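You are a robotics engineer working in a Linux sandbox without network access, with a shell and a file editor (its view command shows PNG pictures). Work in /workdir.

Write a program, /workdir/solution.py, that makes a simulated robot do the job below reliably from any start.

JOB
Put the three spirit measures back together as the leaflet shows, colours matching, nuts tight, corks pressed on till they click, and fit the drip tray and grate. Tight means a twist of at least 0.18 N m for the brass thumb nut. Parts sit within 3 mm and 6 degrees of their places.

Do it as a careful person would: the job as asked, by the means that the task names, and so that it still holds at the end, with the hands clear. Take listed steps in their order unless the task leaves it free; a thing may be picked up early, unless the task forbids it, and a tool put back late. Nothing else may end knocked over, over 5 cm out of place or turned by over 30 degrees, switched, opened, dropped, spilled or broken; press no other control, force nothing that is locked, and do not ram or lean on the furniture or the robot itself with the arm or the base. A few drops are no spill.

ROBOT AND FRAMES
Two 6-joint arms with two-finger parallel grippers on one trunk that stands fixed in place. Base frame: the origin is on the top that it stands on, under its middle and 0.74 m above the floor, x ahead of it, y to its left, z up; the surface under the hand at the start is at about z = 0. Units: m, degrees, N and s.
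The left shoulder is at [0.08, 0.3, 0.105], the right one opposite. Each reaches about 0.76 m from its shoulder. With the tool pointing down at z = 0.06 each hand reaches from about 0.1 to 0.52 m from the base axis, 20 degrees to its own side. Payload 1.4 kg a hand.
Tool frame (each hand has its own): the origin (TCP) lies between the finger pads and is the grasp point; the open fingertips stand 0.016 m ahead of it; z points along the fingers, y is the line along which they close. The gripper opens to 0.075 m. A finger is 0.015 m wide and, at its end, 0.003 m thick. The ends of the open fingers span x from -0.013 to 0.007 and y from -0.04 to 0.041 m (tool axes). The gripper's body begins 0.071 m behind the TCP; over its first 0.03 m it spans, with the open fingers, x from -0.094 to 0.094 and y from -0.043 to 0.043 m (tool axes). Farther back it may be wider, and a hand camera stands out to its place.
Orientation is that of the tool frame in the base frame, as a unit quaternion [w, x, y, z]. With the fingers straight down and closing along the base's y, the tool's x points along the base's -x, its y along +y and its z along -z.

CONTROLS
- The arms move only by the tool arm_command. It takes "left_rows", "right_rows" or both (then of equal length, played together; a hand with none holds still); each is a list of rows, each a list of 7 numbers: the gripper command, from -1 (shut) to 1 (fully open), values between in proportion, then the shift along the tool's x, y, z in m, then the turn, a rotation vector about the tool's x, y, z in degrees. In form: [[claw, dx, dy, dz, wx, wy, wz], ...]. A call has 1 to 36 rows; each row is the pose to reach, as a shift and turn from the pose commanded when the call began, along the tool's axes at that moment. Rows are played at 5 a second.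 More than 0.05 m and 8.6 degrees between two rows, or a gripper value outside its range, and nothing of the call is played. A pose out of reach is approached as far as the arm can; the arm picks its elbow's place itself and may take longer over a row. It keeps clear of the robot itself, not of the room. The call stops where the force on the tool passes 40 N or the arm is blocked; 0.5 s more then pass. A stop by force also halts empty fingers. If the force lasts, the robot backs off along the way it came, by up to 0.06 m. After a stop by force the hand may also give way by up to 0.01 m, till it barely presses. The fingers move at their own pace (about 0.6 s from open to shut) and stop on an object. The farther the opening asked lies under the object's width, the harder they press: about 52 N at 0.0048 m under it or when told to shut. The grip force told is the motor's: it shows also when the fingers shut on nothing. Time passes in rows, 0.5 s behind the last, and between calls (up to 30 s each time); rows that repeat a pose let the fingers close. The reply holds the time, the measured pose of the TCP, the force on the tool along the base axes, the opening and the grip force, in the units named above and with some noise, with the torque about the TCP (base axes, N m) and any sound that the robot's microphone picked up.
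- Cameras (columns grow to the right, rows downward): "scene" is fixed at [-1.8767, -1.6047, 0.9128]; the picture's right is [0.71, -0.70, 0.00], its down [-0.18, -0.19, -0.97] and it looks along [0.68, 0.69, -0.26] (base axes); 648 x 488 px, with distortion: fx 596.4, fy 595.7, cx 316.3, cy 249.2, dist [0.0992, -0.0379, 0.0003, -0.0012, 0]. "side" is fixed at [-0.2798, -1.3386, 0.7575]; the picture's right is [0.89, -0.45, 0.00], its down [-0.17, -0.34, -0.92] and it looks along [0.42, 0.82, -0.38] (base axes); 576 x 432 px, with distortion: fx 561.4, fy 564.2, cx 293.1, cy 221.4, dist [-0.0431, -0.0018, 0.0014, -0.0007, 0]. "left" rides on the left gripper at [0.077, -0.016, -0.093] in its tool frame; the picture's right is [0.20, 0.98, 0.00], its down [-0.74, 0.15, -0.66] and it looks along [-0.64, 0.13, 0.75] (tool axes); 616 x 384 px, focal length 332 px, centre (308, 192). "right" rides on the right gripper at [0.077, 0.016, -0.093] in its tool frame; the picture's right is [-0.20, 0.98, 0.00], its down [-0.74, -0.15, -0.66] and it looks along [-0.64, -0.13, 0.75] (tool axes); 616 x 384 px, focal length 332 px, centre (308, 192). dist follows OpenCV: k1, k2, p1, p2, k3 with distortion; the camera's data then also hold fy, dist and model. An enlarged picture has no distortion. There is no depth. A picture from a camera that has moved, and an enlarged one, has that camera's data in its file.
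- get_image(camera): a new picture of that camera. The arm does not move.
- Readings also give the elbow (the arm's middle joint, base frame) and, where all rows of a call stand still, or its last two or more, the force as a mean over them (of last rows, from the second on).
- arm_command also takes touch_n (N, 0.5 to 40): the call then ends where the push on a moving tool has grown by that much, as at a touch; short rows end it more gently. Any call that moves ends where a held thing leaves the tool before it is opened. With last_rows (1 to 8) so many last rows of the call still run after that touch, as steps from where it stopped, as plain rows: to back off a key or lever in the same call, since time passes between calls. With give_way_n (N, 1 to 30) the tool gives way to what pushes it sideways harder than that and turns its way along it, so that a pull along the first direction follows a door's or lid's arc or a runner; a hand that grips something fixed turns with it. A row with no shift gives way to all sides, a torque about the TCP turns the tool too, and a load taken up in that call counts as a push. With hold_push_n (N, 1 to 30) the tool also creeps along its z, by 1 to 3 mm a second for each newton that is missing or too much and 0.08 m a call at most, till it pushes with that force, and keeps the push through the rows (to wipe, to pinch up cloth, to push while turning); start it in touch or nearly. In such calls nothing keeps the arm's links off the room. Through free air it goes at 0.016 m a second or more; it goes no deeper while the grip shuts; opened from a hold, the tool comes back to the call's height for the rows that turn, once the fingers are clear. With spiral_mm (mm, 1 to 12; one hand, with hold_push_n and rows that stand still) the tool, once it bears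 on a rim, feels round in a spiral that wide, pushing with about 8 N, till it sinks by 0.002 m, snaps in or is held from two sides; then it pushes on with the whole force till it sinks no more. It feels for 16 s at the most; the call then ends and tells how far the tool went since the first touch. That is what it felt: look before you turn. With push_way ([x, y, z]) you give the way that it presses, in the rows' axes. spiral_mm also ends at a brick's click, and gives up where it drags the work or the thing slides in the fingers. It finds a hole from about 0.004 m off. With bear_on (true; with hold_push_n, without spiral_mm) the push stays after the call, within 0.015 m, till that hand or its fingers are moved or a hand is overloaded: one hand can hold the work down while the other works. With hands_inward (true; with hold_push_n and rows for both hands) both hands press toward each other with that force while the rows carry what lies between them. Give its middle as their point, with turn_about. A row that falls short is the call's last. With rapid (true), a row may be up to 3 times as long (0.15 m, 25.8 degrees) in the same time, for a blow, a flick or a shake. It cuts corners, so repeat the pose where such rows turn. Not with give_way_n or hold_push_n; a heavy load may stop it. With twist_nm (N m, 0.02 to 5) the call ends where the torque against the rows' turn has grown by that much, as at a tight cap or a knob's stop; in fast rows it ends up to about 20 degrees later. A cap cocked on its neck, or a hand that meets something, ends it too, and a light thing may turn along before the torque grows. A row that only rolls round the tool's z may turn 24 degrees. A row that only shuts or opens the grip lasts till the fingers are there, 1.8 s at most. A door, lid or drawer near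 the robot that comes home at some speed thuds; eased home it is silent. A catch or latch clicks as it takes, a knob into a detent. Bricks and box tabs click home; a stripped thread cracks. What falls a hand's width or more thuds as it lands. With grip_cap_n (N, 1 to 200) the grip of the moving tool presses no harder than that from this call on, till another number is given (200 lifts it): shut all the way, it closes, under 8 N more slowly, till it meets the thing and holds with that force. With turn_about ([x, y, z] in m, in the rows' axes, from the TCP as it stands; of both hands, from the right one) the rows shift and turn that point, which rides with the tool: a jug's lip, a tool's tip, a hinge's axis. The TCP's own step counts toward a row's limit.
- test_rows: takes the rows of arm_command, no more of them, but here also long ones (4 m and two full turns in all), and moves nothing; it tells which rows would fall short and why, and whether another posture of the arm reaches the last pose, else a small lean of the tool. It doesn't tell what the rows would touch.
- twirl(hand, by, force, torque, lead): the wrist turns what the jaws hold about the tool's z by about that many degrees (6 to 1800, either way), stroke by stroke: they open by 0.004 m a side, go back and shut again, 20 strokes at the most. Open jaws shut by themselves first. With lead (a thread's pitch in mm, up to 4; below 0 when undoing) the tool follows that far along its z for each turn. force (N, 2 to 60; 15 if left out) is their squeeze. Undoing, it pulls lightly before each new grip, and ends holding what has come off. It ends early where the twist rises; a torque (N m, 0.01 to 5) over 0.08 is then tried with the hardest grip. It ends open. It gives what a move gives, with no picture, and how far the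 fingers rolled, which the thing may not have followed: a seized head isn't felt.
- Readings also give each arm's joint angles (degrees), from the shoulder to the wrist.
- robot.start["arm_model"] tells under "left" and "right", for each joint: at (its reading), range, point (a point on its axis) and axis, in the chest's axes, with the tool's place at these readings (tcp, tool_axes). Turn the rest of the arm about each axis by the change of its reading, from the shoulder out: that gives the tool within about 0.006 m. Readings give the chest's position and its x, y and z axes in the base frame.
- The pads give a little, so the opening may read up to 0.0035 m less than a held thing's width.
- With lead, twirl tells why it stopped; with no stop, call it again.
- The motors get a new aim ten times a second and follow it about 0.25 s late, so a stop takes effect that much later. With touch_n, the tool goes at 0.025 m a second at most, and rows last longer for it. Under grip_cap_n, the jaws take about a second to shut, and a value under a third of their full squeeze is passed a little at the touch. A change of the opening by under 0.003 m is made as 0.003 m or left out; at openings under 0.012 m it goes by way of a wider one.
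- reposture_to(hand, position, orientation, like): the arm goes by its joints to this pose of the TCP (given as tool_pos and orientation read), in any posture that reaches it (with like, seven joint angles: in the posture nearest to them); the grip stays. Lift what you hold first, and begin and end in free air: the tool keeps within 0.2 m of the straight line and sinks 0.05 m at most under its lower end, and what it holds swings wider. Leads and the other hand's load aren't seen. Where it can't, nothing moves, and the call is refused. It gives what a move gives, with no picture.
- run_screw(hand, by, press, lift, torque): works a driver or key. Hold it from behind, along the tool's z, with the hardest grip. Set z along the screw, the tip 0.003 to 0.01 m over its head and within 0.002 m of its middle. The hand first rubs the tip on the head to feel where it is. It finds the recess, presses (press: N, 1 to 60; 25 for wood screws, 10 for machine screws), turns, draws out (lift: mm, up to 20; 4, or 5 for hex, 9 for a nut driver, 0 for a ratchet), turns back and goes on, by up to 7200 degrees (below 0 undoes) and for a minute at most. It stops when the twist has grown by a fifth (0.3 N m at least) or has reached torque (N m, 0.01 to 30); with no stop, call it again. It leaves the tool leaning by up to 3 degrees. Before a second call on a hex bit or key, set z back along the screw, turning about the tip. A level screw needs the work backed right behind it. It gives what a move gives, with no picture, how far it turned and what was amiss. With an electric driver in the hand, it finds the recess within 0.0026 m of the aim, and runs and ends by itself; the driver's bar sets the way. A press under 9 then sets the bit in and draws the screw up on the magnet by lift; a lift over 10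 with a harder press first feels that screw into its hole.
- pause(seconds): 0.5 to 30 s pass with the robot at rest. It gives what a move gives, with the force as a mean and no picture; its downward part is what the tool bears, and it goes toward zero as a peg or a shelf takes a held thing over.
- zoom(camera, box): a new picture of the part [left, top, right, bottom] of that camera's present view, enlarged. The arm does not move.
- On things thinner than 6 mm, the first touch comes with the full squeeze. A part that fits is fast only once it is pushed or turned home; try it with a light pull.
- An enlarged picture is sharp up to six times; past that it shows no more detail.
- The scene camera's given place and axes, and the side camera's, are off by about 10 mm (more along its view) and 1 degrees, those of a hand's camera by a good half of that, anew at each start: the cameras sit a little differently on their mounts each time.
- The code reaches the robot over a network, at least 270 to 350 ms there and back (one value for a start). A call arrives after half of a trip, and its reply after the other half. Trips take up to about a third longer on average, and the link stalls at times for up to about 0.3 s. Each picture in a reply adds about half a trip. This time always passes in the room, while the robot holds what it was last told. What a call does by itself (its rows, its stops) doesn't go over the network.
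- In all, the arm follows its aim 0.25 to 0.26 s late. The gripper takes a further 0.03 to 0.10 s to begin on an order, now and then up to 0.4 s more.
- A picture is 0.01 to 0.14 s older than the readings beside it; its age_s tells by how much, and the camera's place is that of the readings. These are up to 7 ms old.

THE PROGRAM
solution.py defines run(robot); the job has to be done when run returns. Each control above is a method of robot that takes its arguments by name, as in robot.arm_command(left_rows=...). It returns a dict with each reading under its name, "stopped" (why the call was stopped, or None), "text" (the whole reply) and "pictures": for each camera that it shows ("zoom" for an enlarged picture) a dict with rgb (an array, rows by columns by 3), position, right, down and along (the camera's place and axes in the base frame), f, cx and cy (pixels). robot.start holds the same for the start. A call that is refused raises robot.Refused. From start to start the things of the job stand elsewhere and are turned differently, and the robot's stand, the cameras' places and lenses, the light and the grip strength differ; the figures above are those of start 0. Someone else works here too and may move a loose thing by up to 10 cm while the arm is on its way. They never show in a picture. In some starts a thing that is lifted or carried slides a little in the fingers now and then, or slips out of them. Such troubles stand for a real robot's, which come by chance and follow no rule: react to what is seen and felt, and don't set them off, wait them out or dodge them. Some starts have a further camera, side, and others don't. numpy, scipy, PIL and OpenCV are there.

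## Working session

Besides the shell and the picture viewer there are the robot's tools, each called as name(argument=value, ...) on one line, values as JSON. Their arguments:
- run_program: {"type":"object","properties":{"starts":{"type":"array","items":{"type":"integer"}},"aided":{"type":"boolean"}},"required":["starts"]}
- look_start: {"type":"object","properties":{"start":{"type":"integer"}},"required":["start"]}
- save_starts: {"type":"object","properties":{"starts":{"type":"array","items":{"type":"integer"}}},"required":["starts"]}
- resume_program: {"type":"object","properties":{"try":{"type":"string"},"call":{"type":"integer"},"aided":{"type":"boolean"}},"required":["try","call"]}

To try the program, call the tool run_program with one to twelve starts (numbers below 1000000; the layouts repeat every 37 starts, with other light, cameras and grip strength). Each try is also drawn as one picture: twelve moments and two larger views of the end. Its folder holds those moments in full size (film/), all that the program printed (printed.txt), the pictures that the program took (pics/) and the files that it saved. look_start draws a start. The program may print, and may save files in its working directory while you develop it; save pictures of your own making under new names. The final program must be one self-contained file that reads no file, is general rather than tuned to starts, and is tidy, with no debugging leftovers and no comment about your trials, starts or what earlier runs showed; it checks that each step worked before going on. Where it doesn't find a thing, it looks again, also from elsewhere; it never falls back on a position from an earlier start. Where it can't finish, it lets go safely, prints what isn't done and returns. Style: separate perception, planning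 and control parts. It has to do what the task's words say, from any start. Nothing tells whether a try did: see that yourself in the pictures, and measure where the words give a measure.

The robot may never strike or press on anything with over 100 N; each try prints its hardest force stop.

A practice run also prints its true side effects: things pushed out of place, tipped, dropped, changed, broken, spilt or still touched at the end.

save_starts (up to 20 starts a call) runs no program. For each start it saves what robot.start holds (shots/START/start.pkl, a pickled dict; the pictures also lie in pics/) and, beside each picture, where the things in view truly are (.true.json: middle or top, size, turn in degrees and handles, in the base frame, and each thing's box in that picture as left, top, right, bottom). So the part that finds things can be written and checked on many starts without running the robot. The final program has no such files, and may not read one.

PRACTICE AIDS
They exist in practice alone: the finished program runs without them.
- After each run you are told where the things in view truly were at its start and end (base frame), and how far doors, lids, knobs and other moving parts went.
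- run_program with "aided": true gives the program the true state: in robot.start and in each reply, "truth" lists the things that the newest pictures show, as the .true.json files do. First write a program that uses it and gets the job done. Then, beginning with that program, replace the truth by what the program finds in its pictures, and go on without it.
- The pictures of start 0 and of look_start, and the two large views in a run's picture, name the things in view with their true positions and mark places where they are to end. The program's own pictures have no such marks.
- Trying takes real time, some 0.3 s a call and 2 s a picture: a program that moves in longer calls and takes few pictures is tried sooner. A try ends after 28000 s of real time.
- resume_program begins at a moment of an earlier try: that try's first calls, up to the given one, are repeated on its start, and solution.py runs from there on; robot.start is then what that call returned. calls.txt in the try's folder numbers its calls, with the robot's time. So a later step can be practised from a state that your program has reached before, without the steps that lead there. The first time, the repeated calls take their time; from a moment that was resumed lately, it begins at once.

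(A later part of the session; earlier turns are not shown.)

```bash
cd /workdir; cat src/arm.py src/look.py
```

```text
# ---------------------------------------------------------------- control: one arm

ROW_TIME, ROW_SHIFT, ROW_TURN = 0.2, 0.044, np.radians(7.8)


class Trouble(Exception):
    """A step that did not go as it should."""


def dead_band(hand, q):
    """How far friction holds each joint behind its command."""
    return np.radians([0.22, 0.3, 0.2, 0.25, 0.27, 0.22] + np.abs(gravity_torques(hand, q)) * [0, 0.05, 0.05, 0.12, 0, 0])


def rows_along(hand, corners, pace=1.0):
    """Postures, one for each row, along a joint path; they start and end gently."""
    fine = np.vstack([np.linspace(a, b, 25)[:-1] for a, b in zip(corners, corners[1:])] + [corners[-1]])
    places, axes = arm_frames(hand, fine)
    turns = np.linalg.norm(turn_of(axes[-1][1:] @ axes[-1][:-1].swapaxes(1, 2)), axis=1)
    shifts = np.linalg.norm(np.diff(places[-1], axis=0), axis=1)
    joints = np.abs(np.diff(fine, axis=0)).max(1)
    done = np.r_[0, np.cumsum(np.max([shifts / ROW_SHIFT, turns / ROW_TURN, joints / 0.2], axis=0) / pace + 1e-9)]
    count = int(done[-1] + 1.4) + 1
    steps = np.minimum(1, np.minimum(0.55 * np.arange(1, count + 1), 0.4 * np.arange(count, 0, -1)))
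    return np.array([np.interp(np.cumsum(steps) / steps.sum() * done[-1], done, column) for column in fine.T]).T


def in_short_steps(start, poses):
    """The poses, with more put between those that lie too far apart for one row."""
    rows = []
    for before, pose in zip([start, *poses], poses):
        step = pose.offset_from(before, before.p)
        count = int(max(np.linalg.norm(step[:3]) / ROW_SHIFT, np.linalg.norm(step[3:]) / ROW_TURN) / 1.08) + 1
        rows += [before.toward(pose, (i + 1) / count) for i in range(count)]
    return rows


class Arm:
    """An arm with its gripper and camera. Poses and postures are true ones, unless they are called readings."""

    def __init__(self, robot, hand, calibration):
        self.robot, self.hand, self.calibration = robot, hand, calibration
        self.opening, self.held = FULL_OPENING, None      # the held part's pose is in the tool frame
        self.reply, self.heard = robot.start, ''
        self.commanded = self.read_pose()
        self.lens = robot.start['pictures'][hand]
        self.table_tint = table_tint(self.lens['rgb'])

    def read_pose(self):
        w, x, y, z = self.reply[self.hand + '_orientation']
        return Pose(self.reply[self.hand + '_tool_pos'], Rotation.from_quat([x, y, z, w]).as_matrix())

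    @property
    def reading(self):
        """The joint readings, refined by the tool's place, which is read more finely."""
        yaw, shoulder, _, elbow, pitch, swing, roll = np.radians(self.reply[self.hand + '_joint angles'])
        side = side_of(self.hand)
        q = np.array([side * yaw, shoulder, elbow - np.pi / 2, pitch, side * (np.pi / 2 - swing), side * roll])
        return q + np.linalg.pinv(jacobian(self.hand, q)[:3], 0.05) @ (self.read_pose().p - forward(self.hand, q).p)

    @property
    def posture(self):
        return self.reading + self.calibration.stray(self.hand, self.reading)

    @property
    def pose(self):
        return forward(self.hand, self.posture)

    @property
    def gap(self):
        return self.reply[self.hand + '_finger_gap']

    @property
    def force(self):
        return np.array(self.reply[self.hand + '_contact_force'])

    @property
    def twist(self):
        """The torque against a clockwise turn, seen from above."""
        return self.reply[self.hand + '_wrist_torque'][2]

    @property
    def carried(self):
        """The held part where it is now."""
        return Part(self.held.kind, self.pose @ self.held.pose)

    @property
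    def balls(self):
        load = self.held and np.insert(self.held.pose @ self.held.kind.cells, 3, self.held.kind.cell_radius, axis=1)
        return hand_balls(self.hand, max(self.gap, self.opening), load)

    def reading_for(self, posture):
        return np.clip(posture - self.calibration.stray(self.hand, posture), JOINT_LOW, JOINT_HIGH)

    def posture_for(self, pose):
        posture = inverse(self.hand, pose.p, pose.R)
        if joint_room(posture) < -1:
            raise Trouble('the pose is out of reach')
        return posture

    def call(self, name, **arguments):
        before = self.reading
        try:
            self.reply = getattr(self.robot, name)(**arguments)
        except self.robot.Refused as refusal:
            raise Trouble(f'a call was refused: {refusal}') from refusal
        self.heard += str(self.reply.get('heard', ''))
        self.calibration.moved(self.hand, travel(before, self.reading))

    def fix_command(self):
        """Makes the commanded pose a known one. Only for free air."""
        self.commanded = self.read_pose()
        self.call('reposture_to', hand=self.hand, position=self.reply[self.hand + '_tool_pos'],
                  orientation=self.reply[self.hand + '_orientation'], like=self.reply[self.hand + '_joint angles'])

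    def play(self, poses, **options):
        """Commands the poses, given as readings, row by row. Tells whether a touch or twist that was asked for ended it."""
        poses = in_short_steps(self.commanded, poses)
        for first in range(0, len(poses), 36):
            batch = [self.commanded.inv() @ pose for pose in poses[first:first + 36]]
            rows = [[2 * self.opening / FULL_OPENING - 1, *pose.p, *np.degrees(turn_of(pose.R))] for pose in batch]
            self.call('arm_command', **{self.hand + '_rows': np.array(rows).tolist()}, **options)
            why = self.reply['stopped'] or ('out of reach' if 'out of reach' in self.reply['text'] else None)
            self.commanded = self.read_pose() if why else poses[first + len(batch) - 1]
            if why and 'left the tool' not in why and options.keys() & {'touch_n', 'twist_nm'}:
                return True
            if why:
                raise Trouble(f'the {self.hand} arm was held up: {why}')
        return False

    def follow(self, corners, pace=1.0):
        """Moves by the joints from the present command through the postures."""
        start = inverse(self.hand, self.commanded.p, self.commanded.R)
        start = start if joint_room(start) > -1 else self.reading
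        corners = np.array([start] + [self.reading_for(q) for q in corners])
        self.play([forward(self.hand, q) for q in rows_along(self.hand, corners, pace)])

    def go(self, posture, obstacles, opening=None):
        """Moves round the obstacles to the posture, where the fingers are to have that opening."""
        wanted = self.opening if opening is None else opening
        if wanted < self.opening - 0.002:
            self.set_opening(wanted)
        path = plan_path(self.hand, self.posture, posture, obstacles, self.balls)
        if path is None:
            raise Trouble(f'the {self.hand} arm has no free way')
        self.follow(path[1:])
        if wanted > self.opening + 0.002:
            self.set_opening(wanted)

    def trace(self, poses, **options):
        """Passes through the poses, one a row, with each joint commanded ahead by its friction."""
        postures = np.array([self.reading] + [self.reading_for(self.posture_for(pose)) for pose in poses])
        lead, commands = np.nan_to_num(inverse(self.hand, self.commanded.p, self.commanded.R) - postures[0]), []
        for before, q in zip(postures, postures[1:]):
            band = dead_band(self.hand, q)
            lead = np.clip(lead + 4 * (q - before), -band, band)
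            commands.append(forward(self.hand, np.clip(q + lead, JOINT_LOW, JOINT_HIGH)))
        return self.play(commands, **options)

    def slide(self, goal, speed=0.06, **options):
        """Moves the tool in a straight line."""
        start = self.pose
        way = goal.offset_from(start, start.p)
        count = int(max(np.linalg.norm(way[:3]) / (speed * ROW_TIME), np.linalg.norm(way[3:]) / 0.08)) + 1
        shares = np.arange(1, count + 1) / count
        return self.trace([start.toward(goal, share) for share in np.r_[shares[:-1], 1 - 0.25 / count, 1]], **options)

    def settle(self, goal, tolerance=0.0007, tries=5):
        """Nudges the command until the tool, or what it holds, rests at the goal or meets something; height counts half."""
        force, lever = self.force, 0.12 if self.held and not self.held.kind.round else 0.03
        for _ in range(tries):
            pivot = self.carried.pose.p if self.held else self.pose.p
            miss = goal.offset_from(self.pose, pivot)
            if np.linalg.norm(miss * (1, 1, 0.5, lever, lever, lever)) < tolerance or np.linalg.norm(self.force - force) > 12:
                break
            self.play([self.commanded.nudged(0.85 * miss, pivot + self.commanded.p - self.pose.p)])

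    def relax(self):
        """Stops pressing on whatever the tool touches."""
        self.play([self.read_pose()])

    def set_opening(self, opening, **options):
        self.opening = float(np.clip(opening, 0, FULL_OPENING))
        self.play([self.commanded], **options)

    def picture(self, point=None, span=0.06):
        """A new picture; with a point, an enlarged one that shows 'span' metres from top to bottom around it."""
        if point is None:
            data = self.robot.get_image(camera=self.hand)['pictures'][self.hand]
        else:
            lens = self.lens
            size = np.array(lens['rgb'].shape[1::-1])
            local = self.calibration.camera(self.hand, self.reading).inv() @ point
            half = size / 2 * np.clip(span * lens['f'] / local[2] / size[1], 1 / 6, 1)
            middle = np.clip((lens['cx'], lens['cy']) + lens['f'] * local[:2] / local[2], half, size - half)
            box = np.r_[middle - half, middle + half].round().astype(int).tolist()
            data = self.robot.zoom(camera=self.hand, box=box)['pictures']['zoom']
        return self.framed(data)

    def framed(self, data):
        """The picture with its camera's true pose, and with the hand marked as hiding what lies behind it."""
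        picture = Picture(data, self.calibration.mounts[self.hand])
        picture.hand, picture.reading, picture.tint = self.hand, self.reading, tint_of(picture.rgb) - self.table_tint
        for hull in FINGER_HULLS:
            for side in (1, -1):
                picture.block((hull + (0, self.gap / 2, 0)) * (1, side, 1), 0.0005)
        picture.block(PALM_HULL)
        picture.camera = self.calibration.camera(self.hand, self.reading)
        return picture


# ---------------------------------------------------------------- control: moving and looking

SURVEY = [(yaw, -25, -3, 84, 40, 105) for yaw in (-20, 10, 40, 80, -55, -95, -135)]
REAR_SURVEY = [(yaw, -25, -3, 84, -40, -105) for yaw in (-100, -142)] + [(115, -32, 0, 84, 40, 105), (125, -40, 12, 84, -20, -80)]
PADS = np.array([-0.003, 0.0, 0.009])       # where the fingers hold a part (tool frame)
HELD = np.array([0.003, 0.0007, 0.003, 0.015, 0.08, 0.03])      # how far a part may sit from where it was (tool axes)


def span_for(kind):
    """How much an enlarged picture of such a part shows."""
    return 1.3 * max(kind.height, 2 * kind.half_size[0]) + 0.02 if kind.round else 0.2


class Scout:
    """Moves and looks with one arm at a time, while the other waits out of the way."""

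    def __init__(self, robot):
        self.scene = Scene()
        self.arms = {hand: Arm(robot, hand, self.scene.calibration) for hand in HANDS}
        self.arm = self.arms['left']

    def obstacles(self, **exceptions):
        return obstacles_in(self.scene, self.arm.hand, **exceptions)

    def park(self):
        parked = mirrored(self.arm.hand, PARKED)
        if travel(self.arm.posture, parked) > 0.03:
            self.arm.go(parked, self.obstacles())

    def use(self, hand):
        if hand != self.arm.hand:
            self.park()
            self.arm = self.arms[hand]
        return self.arm

    def retreat(self, distance=0.045, **exceptions):
        arm = self.arm
        tool = plan_retreat(arm.hand, arm.pose, self.obstacles(**exceptions), arm.balls, distance)
        if tool is not None:
            arm.slide(tool, 0.1)

    @staticmethod
    def rise(arm):
        """From the start, straight up and back, before anything is known about the table."""
        x, y, z = arm.commanded.p
        arm.play([Pose((x - 0.0008 * lean, y, max(z, 0.13 + 0.0046 * lean)), tool_axes(0, np.radians(lean)))
                  for lean in (1, 6, 11, 16, 22, 28, 34, 40)])
        arm.fix_command()
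        arm.follow([mirrored(arm.hand, PARKED)])

    def find_mount(self):
        arm = self.arm
        for posture in SURVEY[:3]:
            arm.follow([mirrored(arm.hand, posture)])
            picture = arm.picture(arm.pose @ (0, 0, 0.005), 0.065)
            picture.camera, picture.blocked[:] = nominal_mount(arm.hand), 0
            mount = fit_mount(arm.hand, [picture])
            if mount is not None:
                self.scene.calibration.mounts[arm.hand] = mount
                return
        raise Trouble(f'the {arm.hand} camera does not make out its fingers')

    def sweep(self, postures):
        """Wide pictures from those of the postures that can be reached."""
        arm, pictures = self.arm, []
        for posture in postures:
            obstacles, posture = self.obstacles(), mirrored(arm.hand, posture)
            if obstacles.clearance(arm.hand, posture, hand_balls(arm.hand, 0))[0] > 0.02:
                arm.go(posture, obstacles, 0)
                pictures.append(arm.picture())
        return pictures

    def survey(self):
        """Finds the station, where the hands truly are, the loose parts and the room."""
        scene, views = self.scene, {}
        for arm in self.arms.values():
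            self.rise(arm)
        for hand in HANDS:
            self.use(hand)
            self.find_mount()
            views[hand] = self.sweep(SURVEY)
        found = {hand: find_station(views[hand]) for hand in HANDS}
        nearer, farther = sorted(HANDS, key=lambda hand: -found[hand][0])
        if found[nearer][0] < 0.45:
            raise Trouble('the station is nowhere to be seen')
        scene.calibration.place_station(found[nearer][1])
        for hand in (nearer, farther):
            for view in clearest(views[hand], scene.station @ corners_of(BEAM_LOW, BEAM_HIGH), 2):
                scene.calibration.moved(hand, 0.1)
                scene.correct([view])
                scene.locate_station([view])
        views = views[nearer] + views[farther]
        scene.correct(views)
        scene.take_in(views)
        scene.room = Room(scene.station)
        scene.room.take_in(views, scene.loose)
        for hand in HANDS[::-1]:
            self.use(hand)
            self.calibrate()

    def view_from(self, point, distance, elevation, turn):
        """Brings the camera to see a point from that far and high, turned so far from the arm's side, if it can."""
        arm, obstacles = self.arm, self.obstacles()
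        posture, _ = view_posture(arm.hand, point, arm.posture, obstacles, hand_balls(arm.hand, FULL_OPENING), distance,
                                  elevation, heading_of(ARM_BASE[arm.hand] - point) + turn)
        if posture is not None:
            arm.go(posture, obstacles, FULL_OPENING)
        return posture is not None

    def calibrate(self):
        """Looks at the station from several sides, to learn how this arm strays from its readings."""
        for turn, elevation in ((0.7, 45), (-0.6, 45), (0, 32)):
            if self.view_from(self.scene.station @ (0, 0, 0.1), 0.3, elevation, turn):
                self.scene.locate_station([self.arm.picture()])

    def look_at(self, point, seed=0):
        """Brings a camera over the point and updates the parts there. Tells whether one could get there."""
        options = [(*view_posture(hand, point, arm.posture, obstacles_in(self.scene, hand), hand_balls(hand, FULL_OPENING), seed=seed), hand)
                   for hand, arm in self.arms.items()]
        posture, _, hand = min(options, key=lambda option: option[1] + 4 * np.linalg.norm(point - ARM_BASE[option[2]]))
        if posture is not None:
            self.use(hand).go(posture, self.obstacles(), FULL_OPENING)
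            self.scene.take_in([self.arm.picture()])
        return posture is not None

    def inspect(self, part, seed):
        """A close look at a spotted part. Returns what is there, or None."""
        scene, part.sure = self.scene, False
        reached = self.look_at(part.middle, seed)
        there = [other for other in scene.loose if overlap(part, other) and other.kind in relatives(part.kind) and not other.sure]
        scene.loose = [other for other in scene.loose if other not in there]
        kinds = scene.missing(relatives(part.kind)) or [part.kind]
        if reached and there:
            span = 0.16 if part.kind in TUBES.values() else span_for(part.kind) + 0.01
            seen = identify(scene.without_station(self.arm.picture(there[0].middle, span)), there[0], kinds)
            note('inspect', part.kind.name, '->', seen.kind.name, seen.middle, seen.pose.R[:, 2], round(seen.trust, 2))
            if seen.trust > 0.5:
                seen.sure = True
                scene.loose = [other for other in scene.loose if not overlap(seen, other)] + [seen]
                return seen
        note('not there', part.kind.name, part.middle, reached, len(there))
        scene.dismissed += there
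        return None

    def search(self):
        """Looks farther and farther afield, yielding after each look."""
        scene = self.scene
        for part in scene.dismissed[-2:]:
            scene.dismissed = []
            yield self.look_at(part.middle, seed=99)
        for y in (0.06, -0.06):
            scene.dismissed = []
            yield self.look_at(scene.station @ (0.085, y, 0))
        for postures, hand in itertools.product((REAR_SURVEY, SURVEY), HANDS):
            self.use(hand)
            views, scene.dismissed = self.sweep(postures), []
            scene.take_in(views)
            scene.room.take_in(views, scene.loose)
            yield True

    def find(self, kind, but=()):
        """A loose part of this kind, freshly seen from near, but none of those given."""
        search = self.search()
        for look in range(40):
            spotted = [part for part in self.scene.candidates(kind) if part not in but]
            if spotted:
                part = self.inspect(spotted[0], look)
                if part and part.kind is kind:
                    return part
            elif next(search, None) is None:
                break
        raise Trouble(f'no {kind.name} is to be found')

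    def see_held(self, picture=None):
        """Measures how the part sits in the fingers; if it has slid, it is sought farther off."""
        arm = self.arm
        kind, tool, guess = arm.held.kind, arm.pose, arm.carried.pose
        picture = picture or arm.picture(guess @ kind.middle, span_for(kind))
        axes, pads = np.kron(np.eye(2), tool.R), tool @ PADS
        fit = fit_shape([picture], kind.shape, guess, axes @ np.diag(HELD ** 2) @ axes.T, pads, 0.006)
        if likeness(picture, kind, fit) < 0.62:
            starts = [guess.nudged(np.r_[0, 0, 0, tool.R[:, 1] * turn], pads) for turn in np.radians(np.arange(-45, 46, 5))]
            other = fit_shape([picture], kind.shape, guess, axes @ np.diag((3 * HELD) ** 2) @ axes.T, pads, 0.014, starts)
            fit = other if likeness(picture, kind, other) > likeness(picture, kind, fit) + 0.04 else fit
        x = (tool.inv() @ fit.pose).offset_from(arm.held.pose, PADS); note('  held', kind.name, x[:3] * 1000, np.degrees(x[3:]), round(likeness(picture, kind, fit), 2), fit.count, 'gap', arm.gap)
        if likeness(picture, kind, fit) < 0.35:
            raise Trouble(f'the {kind.name} does not show in the fingers')
        arm.held = Part(kind, tool.inv() @ fit.pose)

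    def sight(self, place, height):
        """Measures the held part, and the station where the part's foot will be at that height over its place."""
        arm, kind = self.arm, self.arm.held.kind
        point = self.scene.goal(kind, place).raised(height).p
        close = arm.picture((point + arm.carried.middle) / 2, span_for(kind) + 0.02)
        self.see_held(close)
        pictures = [close] if close.f < 1.3 * arm.lens['f'] else [arm.picture(), close]
        self.scene.locate_station([picture.without(arm.carried.pose @ kind.hull, grow=0.0005) for picture in pictures], point)

    def picture_of_place(self, kind, place, height=0.0, span=None):
        """A close picture of a part's place. Its camera is corrected by what shows of the station round the part."""
        scene, goal = self.scene, self.scene.goal(kind, place)
        picture = self.arm.picture(goal.raised(height) @ kind.middle, span or span_for(kind) + 0.04)
        scene.locate_station([picture.without(np.vstack([goal @ kind.hull, goal.raised(height) @ kind.hull]), grow=0.002)], goal.p)
        scene.correct([picture])
        return picture

    def examine(self, kind, place):
        """The part that was left at its place, as it sits there, or None. Unless all is well, it looks from elsewhere too."""
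        scene, height = self.scene, NUT_REST * (kind is NUT)
        picture = self.picture_of_place(kind, place, height)
        part = fit_part(picture, kind, scene.goal(kind, place).raised(height), 0.012, [0.002, 0.002, 0.01, 0.1, 0.1, 0.05])
        for turn in (0.6, -0.6):
            note('check', kind.name, place, np.array(scene.misfit(part, place)) * (1000, 1000, 57.3), scene.station.R.T @ (part.pose.p - scene.goal(kind, place).p) * 1000, round(part.trust, 2))
            if part.trust > 0.5 and scene.sits_right(part, place):
                break
            highest = rims_of(kind, place)[0][0] + 0.012
            if self.view_from(scene.goal(kind, place).raised(highest / 2) @ kind.middle, 0.2, 35 if kind.round else 55, turn):
                picture = self.picture_of_place(kind, place, highest / 2, span_for(kind) + 0.04 + highest)
                other = seek_over(picture, kind, scene.goal(kind, place), highest)
                part = other if other.trust > part.trust - 0.05 else part
        return part if part.trust > 0.45 else None

    def nut_gap(self, place, guess):
        """How far the nut is over its head."""
        picture, spread = self.picture_of_place(NUT, place, guess, 0.06), [0.002, 0.002, 0.004, 0.02, 0.02, 0.02]
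        goals = [self.scene.goal(kind, place) for kind in (NUT, HEADS[place])]
        nut = fit_part(picture, NUT, goals[0].raised(guess), 0.007, spread)
        head = fit_part(picture.without(nut.pose @ NUT.hull), HEADS[place], goals[1], 0.006, spread)
        note('  gap', np.array([(nut.pose.p - goals[0].p)[2], (head.pose.p - goals[1].p)[2]]) * 1000, round(nut.trust, 2), round(head.trust, 2))
        if nut.trust < 0.35:
            raise Trouble(f'the nut does not show on the {place} rod')
        return (nut.pose.p - goals[0].p)[2] - (head.pose.p - goals[1].p)[2] * (head.trust > 0.35)
```

```bash
cd /workdir; cat src/work.py src/log.py
```

```text
# ---------------------------------------------------------------- control: the job

ATTEMPTS = 10
NUT_SQUEEZE, TWIST_STOP, TIGHT = 50, 0.25, 0.32         # N, N m, N m
CORK_FORCES, CLICKS = np.arange(4, 33, 2), ('snap', 'click')


class Fitter(Scout):
    """Fits the parts in the leaflet's order."""

    def __init__(self, robot):
        super().__init__(robot)
        self.done, self.troubled = [], False

    # -- picking up and laying down

    def grip(self, part, move):
        """Goes to the part, looks at it once more and closes the fingers on it."""
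        scene, arm, kind = self.scene, self.use(move.hand), part.kind
        width = float(kind.width_in(move.grasp))
        arm.go(arm.posture_for(backed(part.pose @ move.grasp, STAND_OFF)), self.obstacles(), width + FINGER_ROOM)
        seen = fit_part(arm.picture(part.middle, span_for(kind) + 0.01), kind, part.pose, 0.018)
        note('take', kind.name, arm.hand, (seen.middle - part.middle) * 1000, round(seen.trust, 2))
        if seen.trust > 0.45:
            part.pose = seen.at_rest().pose
        elif part in scene.loose:
            raise Trouble(f'the {kind.name} is no longer there')
        tool = part.pose @ move.grasp
        arm.slide(backed(tool, 0.03))
        arm.settle(backed(tool, 0.03), 0.002)
        arm.slide(tool)
        arm.settle(tool)
        arm.set_opening(0, grip_cap_n=kind.squeeze)
        note('gripped', arm.gap, arm.reply[arm.hand + '_grip_force'], arm.pose.offset_from(tool, tool.p)[:3] * 1000)
        if not -0.006 < arm.gap - width < 0.004:
            raise Trouble(f'the fingers did not close on the {kind.name}')
        arm.held = Part(kind, arm.pose.inv() @ part.pose)

    def let_go(self, **exceptions):
        arm = self.arm
        arm.relax()
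        arm.set_opening(max(arm.gap, arm.held.kind.width_in(arm.held.pose.inv())) + RELEASE_ROOM, grip_cap_n=200)
        arm.held = None
        self.retreat(**exceptions)

    def lay_down(self, poses):
        """Lays the held part on the table in one of the poses."""
        arm, obstacles = self.arm, self.obstacles()
        tool = plan_laying(arm.hand, arm.held, poses, obstacles)
        if tool is None:
            raise Trouble(f'there is no place to lay the {arm.held.kind.name}')
        arm.go(arm.posture_for(tool.raised(LIFT)), obstacles)
        arm.slide(tool.raised(0.012))
        arm.slide(tool.raised(-0.008), 0.02, touch_n=6)
        part = arm.carried.at_rest()
        note('laid', (arm.pose.p - tool.p) * 1000)
        self.scene.loose.append(part)
        self.let_go(without=part)

    def fetch(self, kind, place):
        """Takes such a part from the table in a way that lets it be fitted, if need be by laying it down between."""
        scene, awkward = self.scene, []
        for _ in range(6):
            part = self.find(kind, awkward)
            move = plan_move(scene, part, place)
            if move is None:
                awkward.append(part)
                if not scene.missing([kind]) and len(awkward) == len(scene.candidates(kind)):
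                    break
                continue
            note('move', kind.name, move.hand, 'cost', round(move.cost, 2), 'lean', np.degrees(lean_of(move.grasp)).round(), move.relay and move.relay.p)
            self.grip(part, move)
            scene.loose.remove(part)
            self.arm.slide(self.arm.pose.raised(LIFT), 0.1)
            self.see_held()
            if move.relay is None:
                return
            self.lay_down([move.relay])
        raise Trouble(f'neither hand can get a useful grip on the {kind.name}')

    def retake(self, part, place):
        """Takes hold of a part that has not gone down into its place."""
        level = Part(part.kind, Pose(R=turn_between(part.pose.R[:, 2], UP) @ part.pose.R))
        level.pose = level.pose.shifted(part.middle - level.middle)
        move = plan_move(self.scene, level, place)
        if move is None:
            raise Trouble(f'neither hand can get at the {part.kind.name}')
        note('retake', part.kind.name, move.hand, round(move.cost, 2), np.degrees(lean_of(move.grasp)).round())
        self.grip(level, move)
        self.scene.fitted.remove((part.kind, place))
        self.arm.slide(self.arm.pose.raised(0.01))
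        self.see_held()

    # -- putting a held part in its place

    def bring(self, place):
        """Carries the held part to where its way in begins, and measures it against the station."""
        arm, kind, station = self.arm, self.arm.held.kind, self.scene.station
        grasp, start = Pose.stack([arm.held.pose.inv()]), way_in(arm.hand, kind, place, station)[0]
        cost = fitting_strain(arm.hand, kind, place, grasp, station, self.obstacles(bare=place))[:, 0]
        note('bring', round(cost.min(), 1))
        if not np.isfinite(cost.min()):
            raise Trouble(f'the {kind.name} sits too badly in the fingers')
        arm.go(arm.posture_for(tools_for(kind, start, grasp)[cost.argmin(), 0]), self.obstacles())
        if kind in TUBES.values():
            self.see_held()
        else:
            self.sight(place, (ROD_TOP[place] - goal_of(kind, place).p[2]) if kind.round else 0)
        for pose in way_in(arm.hand, kind, place, self.scene.station)[1:-1]:
            arm.slide(self.tool_for(pose))

    def tool_for(self, goal):
        """The tool's pose that brings the held part to the goal, with the least turn its symmetries allow."""
        now, held = self.arm.carried.pose, self.arm.held
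        if held.kind.round:
            R = turn_between(now.R[:, 2], goal.R[:, 2]) @ now.R
        else:
            R = max((goal @ held.kind.symmetries).R, key=lambda R: np.trace(R.T @ now.R))
        return Pose(goal.p, R) @ held.pose.inv()

    def aim(self, place, height):
        """The tool's pose with the held part that high over its place."""
        return self.tool_for(self.scene.goal(self.arm.held.kind, place).raised(height))

    def height(self, place):
        return self.arm.carried.pose.p[2] - goal_of(self.arm.held.kind, place).p[2]

    def lowest_hold(self, place):
        """How far over its place the held part is when the hand can follow it no farther down the rod."""
        arm, kind = self.arm, self.arm.held.kind
        heights = np.arange(0, ROD_TOP[place] - goal_of(kind, place).p[2], 0.002)
        tools = Pose.stack([self.aim(place, height) for height in heights])
        gaps = self.obstacles(bare=place).clearance(arm.hand, inverse(arm.hand, tools.p, tools.R),
                                                    hand_balls(arm.hand, kind.width + RELEASE_ROOM))
        return heights[np.flatnonzero(np.r_[True, gaps[:-5] < 0.008])[-1]]

    def stir(self, tool, radius):
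        """Moves the held part round in a spiral, out and in again, while it bears on something."""
        pivot, sway = (tool @ self.arm.held.pose).p, 0 if self.arm.held.kind.round else 5
        share = np.linspace(0, 1, 30)[1:]
        swing = radius * np.sin(np.pi * share)
        nudges = np.array([np.cos(6 * np.pi * share), np.sin(6 * np.pi * share), *[0 * share] * 3, sway * np.sin(10 * np.pi * share)])
        self.arm.trace([tool.nudged(x, pivot) for x in (nudges * swing).T])

    def descend(self, place, end, radius=0.003):
        """Lowers the held part to that height over its place, stirring it where it catches. Tells whether it got there."""
        while True:
            height = max(end, self.height(place) - 0.015)
            tool = self.aim(place, height - 0.003)
            self.arm.slide(tool, 0.025)
            note('  down', round(height * 1000, 1), 'at', round(self.height(place) * 1000, 1), self.arm.pose.offset_from(tool, tool.p)[:2] * 1000, self.arm.force)
            if self.height(place) > height + 0.0035 or not self.arm.held.kind.round and height == end:
                self.stir(tool, radius)
                note('  stirred', round(self.height(place) * 1000, 1), self.arm.pose.offset_from(tool, tool.p)[:2] * 1000, self.arm.force)
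            if self.height(place) > height + 0.004 or height == end:
                return self.height(place) <= height + 0.004

    def enter(self, place, rim, end):
        """Takes the held part past the rim that it meets at that height over its place, and on down to 'end'."""
        arm = self.arm
        for radius in (0.003, 0.003, 0.004, 0.005):
            arm.slide(self.aim(place, rim + 0.006))
            self.sight(place, rim)
            tool = self.aim(place, rim + 0.003)
            arm.slide(tool)
            arm.settle(tool)
            note('enter', round(rim * 1000, 1), arm.pose.offset_from(tool, tool.p)[:3] * 1000)
            if self.descend(place, max(end, self.lowest_hold(place)) if arm.held.kind is FLOAT else end, radius):
                if end > 0.002 or arm.held.kind is CORK:
                    return
                self.sight(place, 0)
                note('seated', np.array(self.scene.misfit(arm.carried, place)) * (1000, 1000, 57.3))
                if self.scene.misfit(arm.carried, place)[1] < end + 0.003:
                    return
        raise Trouble(f'the {arm.held.kind.name} does not go down into its place')

    def put_on(self, place):
        """Lowers the held part into its place, past those rims that still lie below it."""
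        rims = rims_of(self.arm.held.kind, place)
        for arm in self.arms.values():
            arm.heard = ''
        if self.height(place) > rims[0][0] + 0.07 and not self.descend(place, rims[0][0] + 0.06):
            raise Trouble(f'the {self.arm.held.kind.name} does not go over the rod')
        for rim, end in rims:
            if self.height(place) > rim - 0.005 or rim == rims[-1][0]:
                self.enter(place, rim, end)

    def fit(self, kind, place):
        """One go at fitting a part, or at checking one that has been left at its place. Tells whether it sits right."""
        scene = self.scene
        if (kind, place) not in scene.fitted:
            self.fetch(kind, place)
            self.bring(place)
        else:
            part = self.examine(kind, place)
            if part is None:
                scene.fitted.remove((kind, place))
                self.look_for_fallen(Part(kind, scene.goal(kind, place)))
            if part is None or scene.sits_right(part, place):
                return part is not None
            self.retake(part, place)
        self.put_on(place)
        scene.fitted.append((kind, place))
        self.let_go(bare=place)
        return False

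    # -- nuts and corks

    def turn_nut(self, tools, stride):
        """One stroke with the nut in the fingers. Tells whether the twist rose to what counts as tight."""
        arm, at = self.arm, 0
        while at < len(tools) - 1:
            if not arm.trace(tools[at + stride::stride] + tools[-1:], twist_nm=TWIST_STOP):
                break
            at = max(at, int(np.argmax([np.trace(tool.R.T @ arm.pose.R) for tool in tools])))
            for at in range(at + 1, min(at + 7, len(tools))):
                arm.trace([tools[at]])
                note('  twist', at, arm.twist, arm.gap)
                if arm.twist > TIGHT:
                    return True
        return arm.twist > TIGHT

    def tighten(self, place):
        """Screws the nut down stroke by stroke, slowly toward the end, and lets go once it is tight."""
        hand, stroke = plan_stroke(self.scene, place)
        if len(stroke) < 8:
            raise Trouble(f'neither hand can turn the nut on the {place} rod')
        arm, gap, middle, opening = self.use(hand), NUT_REST / 2, len(stroke) // 2, NUT.width + RELEASE_ROOM
        note('strokes', hand, len(stroke) * 2.5, np.degrees(lean_of(stroke[0])).round())

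        def tools(spare=0.0):
            return list((self.scene.goal(NUT, place) @ stroke).raised(max(gap - 0.001, 0.004) + spare))

        def swing(start, end):
            arm.trace([tools(0.0015)[i] for i in (*range(start, end, 3 if end > start else -3), end, end)])

        arm.go(arm.posture_for(backed(tools(0.003)[middle], 0.04)), self.obstacles(), opening)
        gap, at = self.nut_gap(place, gap), middle
        arm.slide(tools(0.0015)[middle])
        for count in range(int(3 * 2 * np.pi * NUT_REST / PITCH / STROKE_STEP / len(stroke))):
            slow = gap < 0.0014
            first, last = (max(0, middle - 17), min(len(stroke) - 1, middle + 17)) if slow else (0, len(stroke) - 1)
            swing(at, first)
            if count % 4 == 0 or gap < 0.002:
                gap = self.nut_gap(place, gap)
            arm.settle(tools()[first], 0.002, 2)
            arm.set_opening(0, grip_cap_n=NUT_SQUEEZE)
            tight = self.turn_nut(tools()[first:last + 1], 1 if slow else 3)
            note('turned', count, 'gap', round(gap * 1000, 1), 'twist', arm.twist, arm.gap, arm.force)
            arm.set_opening(opening)
            at = int(np.argmax([np.trace(tool.R.T @ arm.pose.R) for tool in tools()]))
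            gap = max(0.0, gap - (at - first) * STROKE_STEP / (2 * np.pi) * PITCH)
            if tight or count == 0:
                gap = self.nut_gap(place, gap)
            if tight and gap < 0.001:
                swing(at, middle)
                self.retreat(bare=place)
                return
        raise Trouble(f'the nut on the {place} rod does not come tight')

    def press(self, place):
        """Presses the cork down with the shut fingertips, harder and harder, until it has clicked."""
        scene = self.scene
        hand, tool = plan_press(scene, place)
        if hand is None:
            raise Trouble(f'neither hand can press the cork on the {place} rod')
        arm = self.use(hand)

        def over(height):
            return (scene.goal(CORK, place) @ tool).raised(CORK.height + height)

        arm.go(arm.posture_for(over(0.025)), self.obstacles(), 0.004)
        scene.locate_station([arm.picture()], scene.goal(CORK, place).p)
        arm.slide(over(0.008))
        arm.settle(over(0.008))
        arm.slide(over(-0.002), 0.02)
        for force in CORK_FORCES:
            clicked = any(sound in arm.heard for sound in CLICKS)
            posture = arm.posture_for(over(max(arm.pose.p[2] - over(0).p[2], -0.006) - 0.001))
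            arm.follow([posture + yielding(hand, posture, force)], 0.5)
            note('  push', force, round((arm.pose.p[2] - over(0).p[2]) * 1000, 1), arm.pose.offset_from(over(0), over(0).p)[:2] * 1000, arm.force, arm.heard)
            if clicked and force >= 16 or arm.pose.p[2] < over(-0.014).p[2]:
                break
        arm.follow([posture], 0.5)
        arm.slide(over(0.025))

    # -- when things go wrong

    def look_for_fallen(self, part):
        self.scene.fallen.add(part.kind)
        self.scene.dismissed = []
        self.look_at(part.middle * (1, 1, 0))

    def is_at(self, part, place):
        """Whether a part is round its rod, or over the plate and under the spouts."""
        aside, over, _ = self.scene.misfit(part, place)
        if part.kind.round:
            return aside < 0.016 and part.pose.p[2] < ROD_TOP[place] + 0.002
        return aside < 0.03 and over < 0.03

    def recover(self, place):
        """Makes the hand that was at work empty and free again."""
        scene, arm = self.scene, self.arm
        if arm.held is None:
            if arm.opening == 0:
                arm.set_opening(arm.gap + RELEASE_ROOM, grip_cap_n=200)
            self.retreat()
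            return
        part, kind = arm.carried, arm.held.kind
        if self.is_at(part, place):
            if (kind, place) not in scene.fitted:
                scene.fitted.append((kind, place))
            self.let_go(bare=place)
        elif arm.gap < kind.width_in(arm.held.pose.inv()) - 0.007 or 'left the tool' in arm.reply['text']:
            arm.held = None
            self.look_for_fallen(part)
        else:
            self.lay_down(free_poses(scene, kind, self.obstacles(), kind.rests if kind is CORK else kind.rests[:1]))

    def persist(self, attempt, place):
        """Repeats an attempt until it tells of success."""
        reason = 'it did not succeed'
        for _ in range(ATTEMPTS):
            try:
                if self.troubled:
                    self.recover(place)
                    self.troubled = False
                if attempt():
                    return
            except Trouble as trouble:
                note('TROUBLE', trouble)
                reason, self.troubled = trouble, True
        raise Trouble(reason)

    # -- the whole job

    def advance(self, kind, place):
        """Does what comes next for a part, and tells whether it is finished."""
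        if not self.fit(kind, place):
            return False
        if kind is NUT:
            self.tighten(place)
        if kind is CORK and not any(sound in arm.heard for arm in self.arms.values() for sound in CLICKS):
            self.press(place)
            return False
        return True

    def work(self):
        if self.scene.room is None:
            self.survey()
            for kind in TUBES.values():
                if self.scene.missing([kind]):
                    self.persist(lambda: self.find(kind), kind.colour)
            keep(self, 'survey')
        for kind, place in STEPS[len(self.done):]:
            self.persist(lambda: self.advance(kind, place), place)
            self.done.append((kind, place))
            keep(self, f'{kind.name} {place}')

    def finish(self):
        """Leaves the hands empty and clear of the work, as far as that can be done."""
        place = STEPS[min(len(self.done), len(STEPS) - 1)][1]
        try:
            if self.arm.held or self.troubled:
                self.recover(place)
            self.park()
        except Trouble as trouble:
            print(f'The {self.arm.hand} arm stays where it is: {trouble}.')


def run(robot):
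    fitter = Fitter(robot)
    try:
        fitter.work()
    except Trouble as trouble:
        left = ', '.join(f'{kind.name} ({place})' for kind, place in STEPS[len(fitter.done):])
        print(f'Stopped, because {trouble}. Not done: {left}.')
    fitter.finish()


# ---- development only
import pickle, time, traceback
np.set_printoptions(precision=4,suppress=True,linewidth=170)
class Logged:
    def __init__(s,r): s.r=r; s.start=r.start; s.Refused=r.Refused; s.log=[]; s.tag=None; s.truth=r.start.get('truth'); s.base=0; s.room=0; s.t=0; s.f=open('notes.txt','w',buffering=1); s.brief=[]
    def save(s): pickle.dump(dict(start={k:v for k,v in s.start.items() if k!='pictures'},log=s.log,base=s.base),open('log.pkl','wb'))
    def __getattr__(s,name):
        def call(**k):
            try: o=getattr(s.r,name)(**k)
            except s.Refused as e:
                note('REFUSED',name,e); s.log.append(dict(name=name,args=k,tag=s.tag,refused=str(e))); s.save(); raise
            s.log.append(dict(name=name,args=k,tag=s.tag,out={a:b for a,b in o.items() if a!='pictures'},pics={a:{c:d for c,d in b.items() if c!='rgb'} for a,b in o.get('pictures',{}).items()}))
            s.t=o.get('time_s',s.t)
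            if o.get('pictures'): s.truth=o.get('truth')
            ex=[l for l in o['text'].split('\n') if not l.startswith(('left_','right_','chest','time','taken','stops so far')) and 'allow a turn' not in l and l.strip()]
            if ex and not o.get('pictures'): note('  #',' | '.join(ex)[:200])
            if len(s.log)%100==0: s.save()
            return o
        return call
ROBOT=[None]
def note(*a):
    r=ROBOT[0]
    print('%4d'%(len(r.log)+r.base),*[np.round(x,1 if np.abs(x).max()>1.01 else 3) if isinstance(x,np.ndarray) else x for x in a],file=r.f)
    if a[0]=='TROUBLE': r.brief.append('%d %s'%(len(r.log)+r.base,str(a[1])[:70]))
class _P(pickle.Pickler):
    def persistent_id(s,o):
        if isinstance(o,Kind): return ('kind',o.name)
        if isinstance(o,Logged): return ('robot',0)
        if isinstance(o,type) and globals().get(o.__name__) is o and o.__name__!='Rotation': return ('class',o.__name__)
        if isinstance(o,Picture): return ('pic',0)
        if isinstance(o,Room): return ('room',0) if s.skip else None
class _U(pickle.Unpickler):
    def persistent_load(s,k):
        if k[0]=='kind': return [x for x in NEEDED if x.name==k[1]][0]
        if k[0]=='room': return _U(open(s.folder+'/room.pkl','rb')).load()
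        return ROBOT[0] if k[0]=='robot' else globals()[k[1]] if k[0]=='class' else None
def keep(worker,name):
    r=ROBOT[0];n=len(r.log)+r.base;note('== state',name,'t=%d'%r.t,'cpu=%d'%time.process_time())
    if name=='survey': note('   loose',*['%s%s%.2f'%(p.kind.name,p.middle[:2].round(2),p.trust) for p in worker.scene.loose])
    if r.room is not worker.scene.room.field:
        r.room=worker.scene.room.field;p=_P(open('room.pkl','wb'));p.skip=False;p.dump(worker.scene.room)
    p=_P(open(f'state_{n}.pkl','wb'));p.skip=True;p.dump(worker)
    if STOP_AFTER and name==STOP_AFTER: raise Trouble('asked to stop')
def restore(folder,n):
    u=_U(open(f'/workdir/runs/{folder}/state_{n}.pkl','rb'));u.folder='/workdir/runs/'+folder;w=u.load();ROBOT[0].base=n
    if type(w) is not _Fitter: w.__class__=_Fitter
    return w
_framed=Arm.framed
def _f(a,data):
    p=_framed(a,data);r=ROBOT[0];c=a.calibration
    r.log[-1]['view']=dict(hand=a.hand,cam=(p.camera.p,p.camera.R),mount=(c.mounts[a.hand].p,c.mounts[a.hand].R),state=c.state.copy(),cov=c.covariance.astype('f4'),tint=a.table_tint,held=a.held and (a.held.kind.name,a.held.pose.p,a.held.pose.R),blocked=cv2.imencode('.png',p.blocked)[1],reading=a.reading,gap=a.gap)
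    return p
Arm.framed=_f
_run,_Fitter=run,Fitter
def run(robot):
    global Fitter
    r=ROBOT[0]=Logged(robot)
    if RESUME: w=restore(*RESUME);Fitter=lambda robot:w
    try: _run(r)
    except Exception: traceback.print_exc(file=r.f);print(traceback.format_exc()[-500:])
    finally: r.save();print('t=%d calls=%d'%(r.t,len(r.log)),'; '.join(r.brief)[-600:])
```

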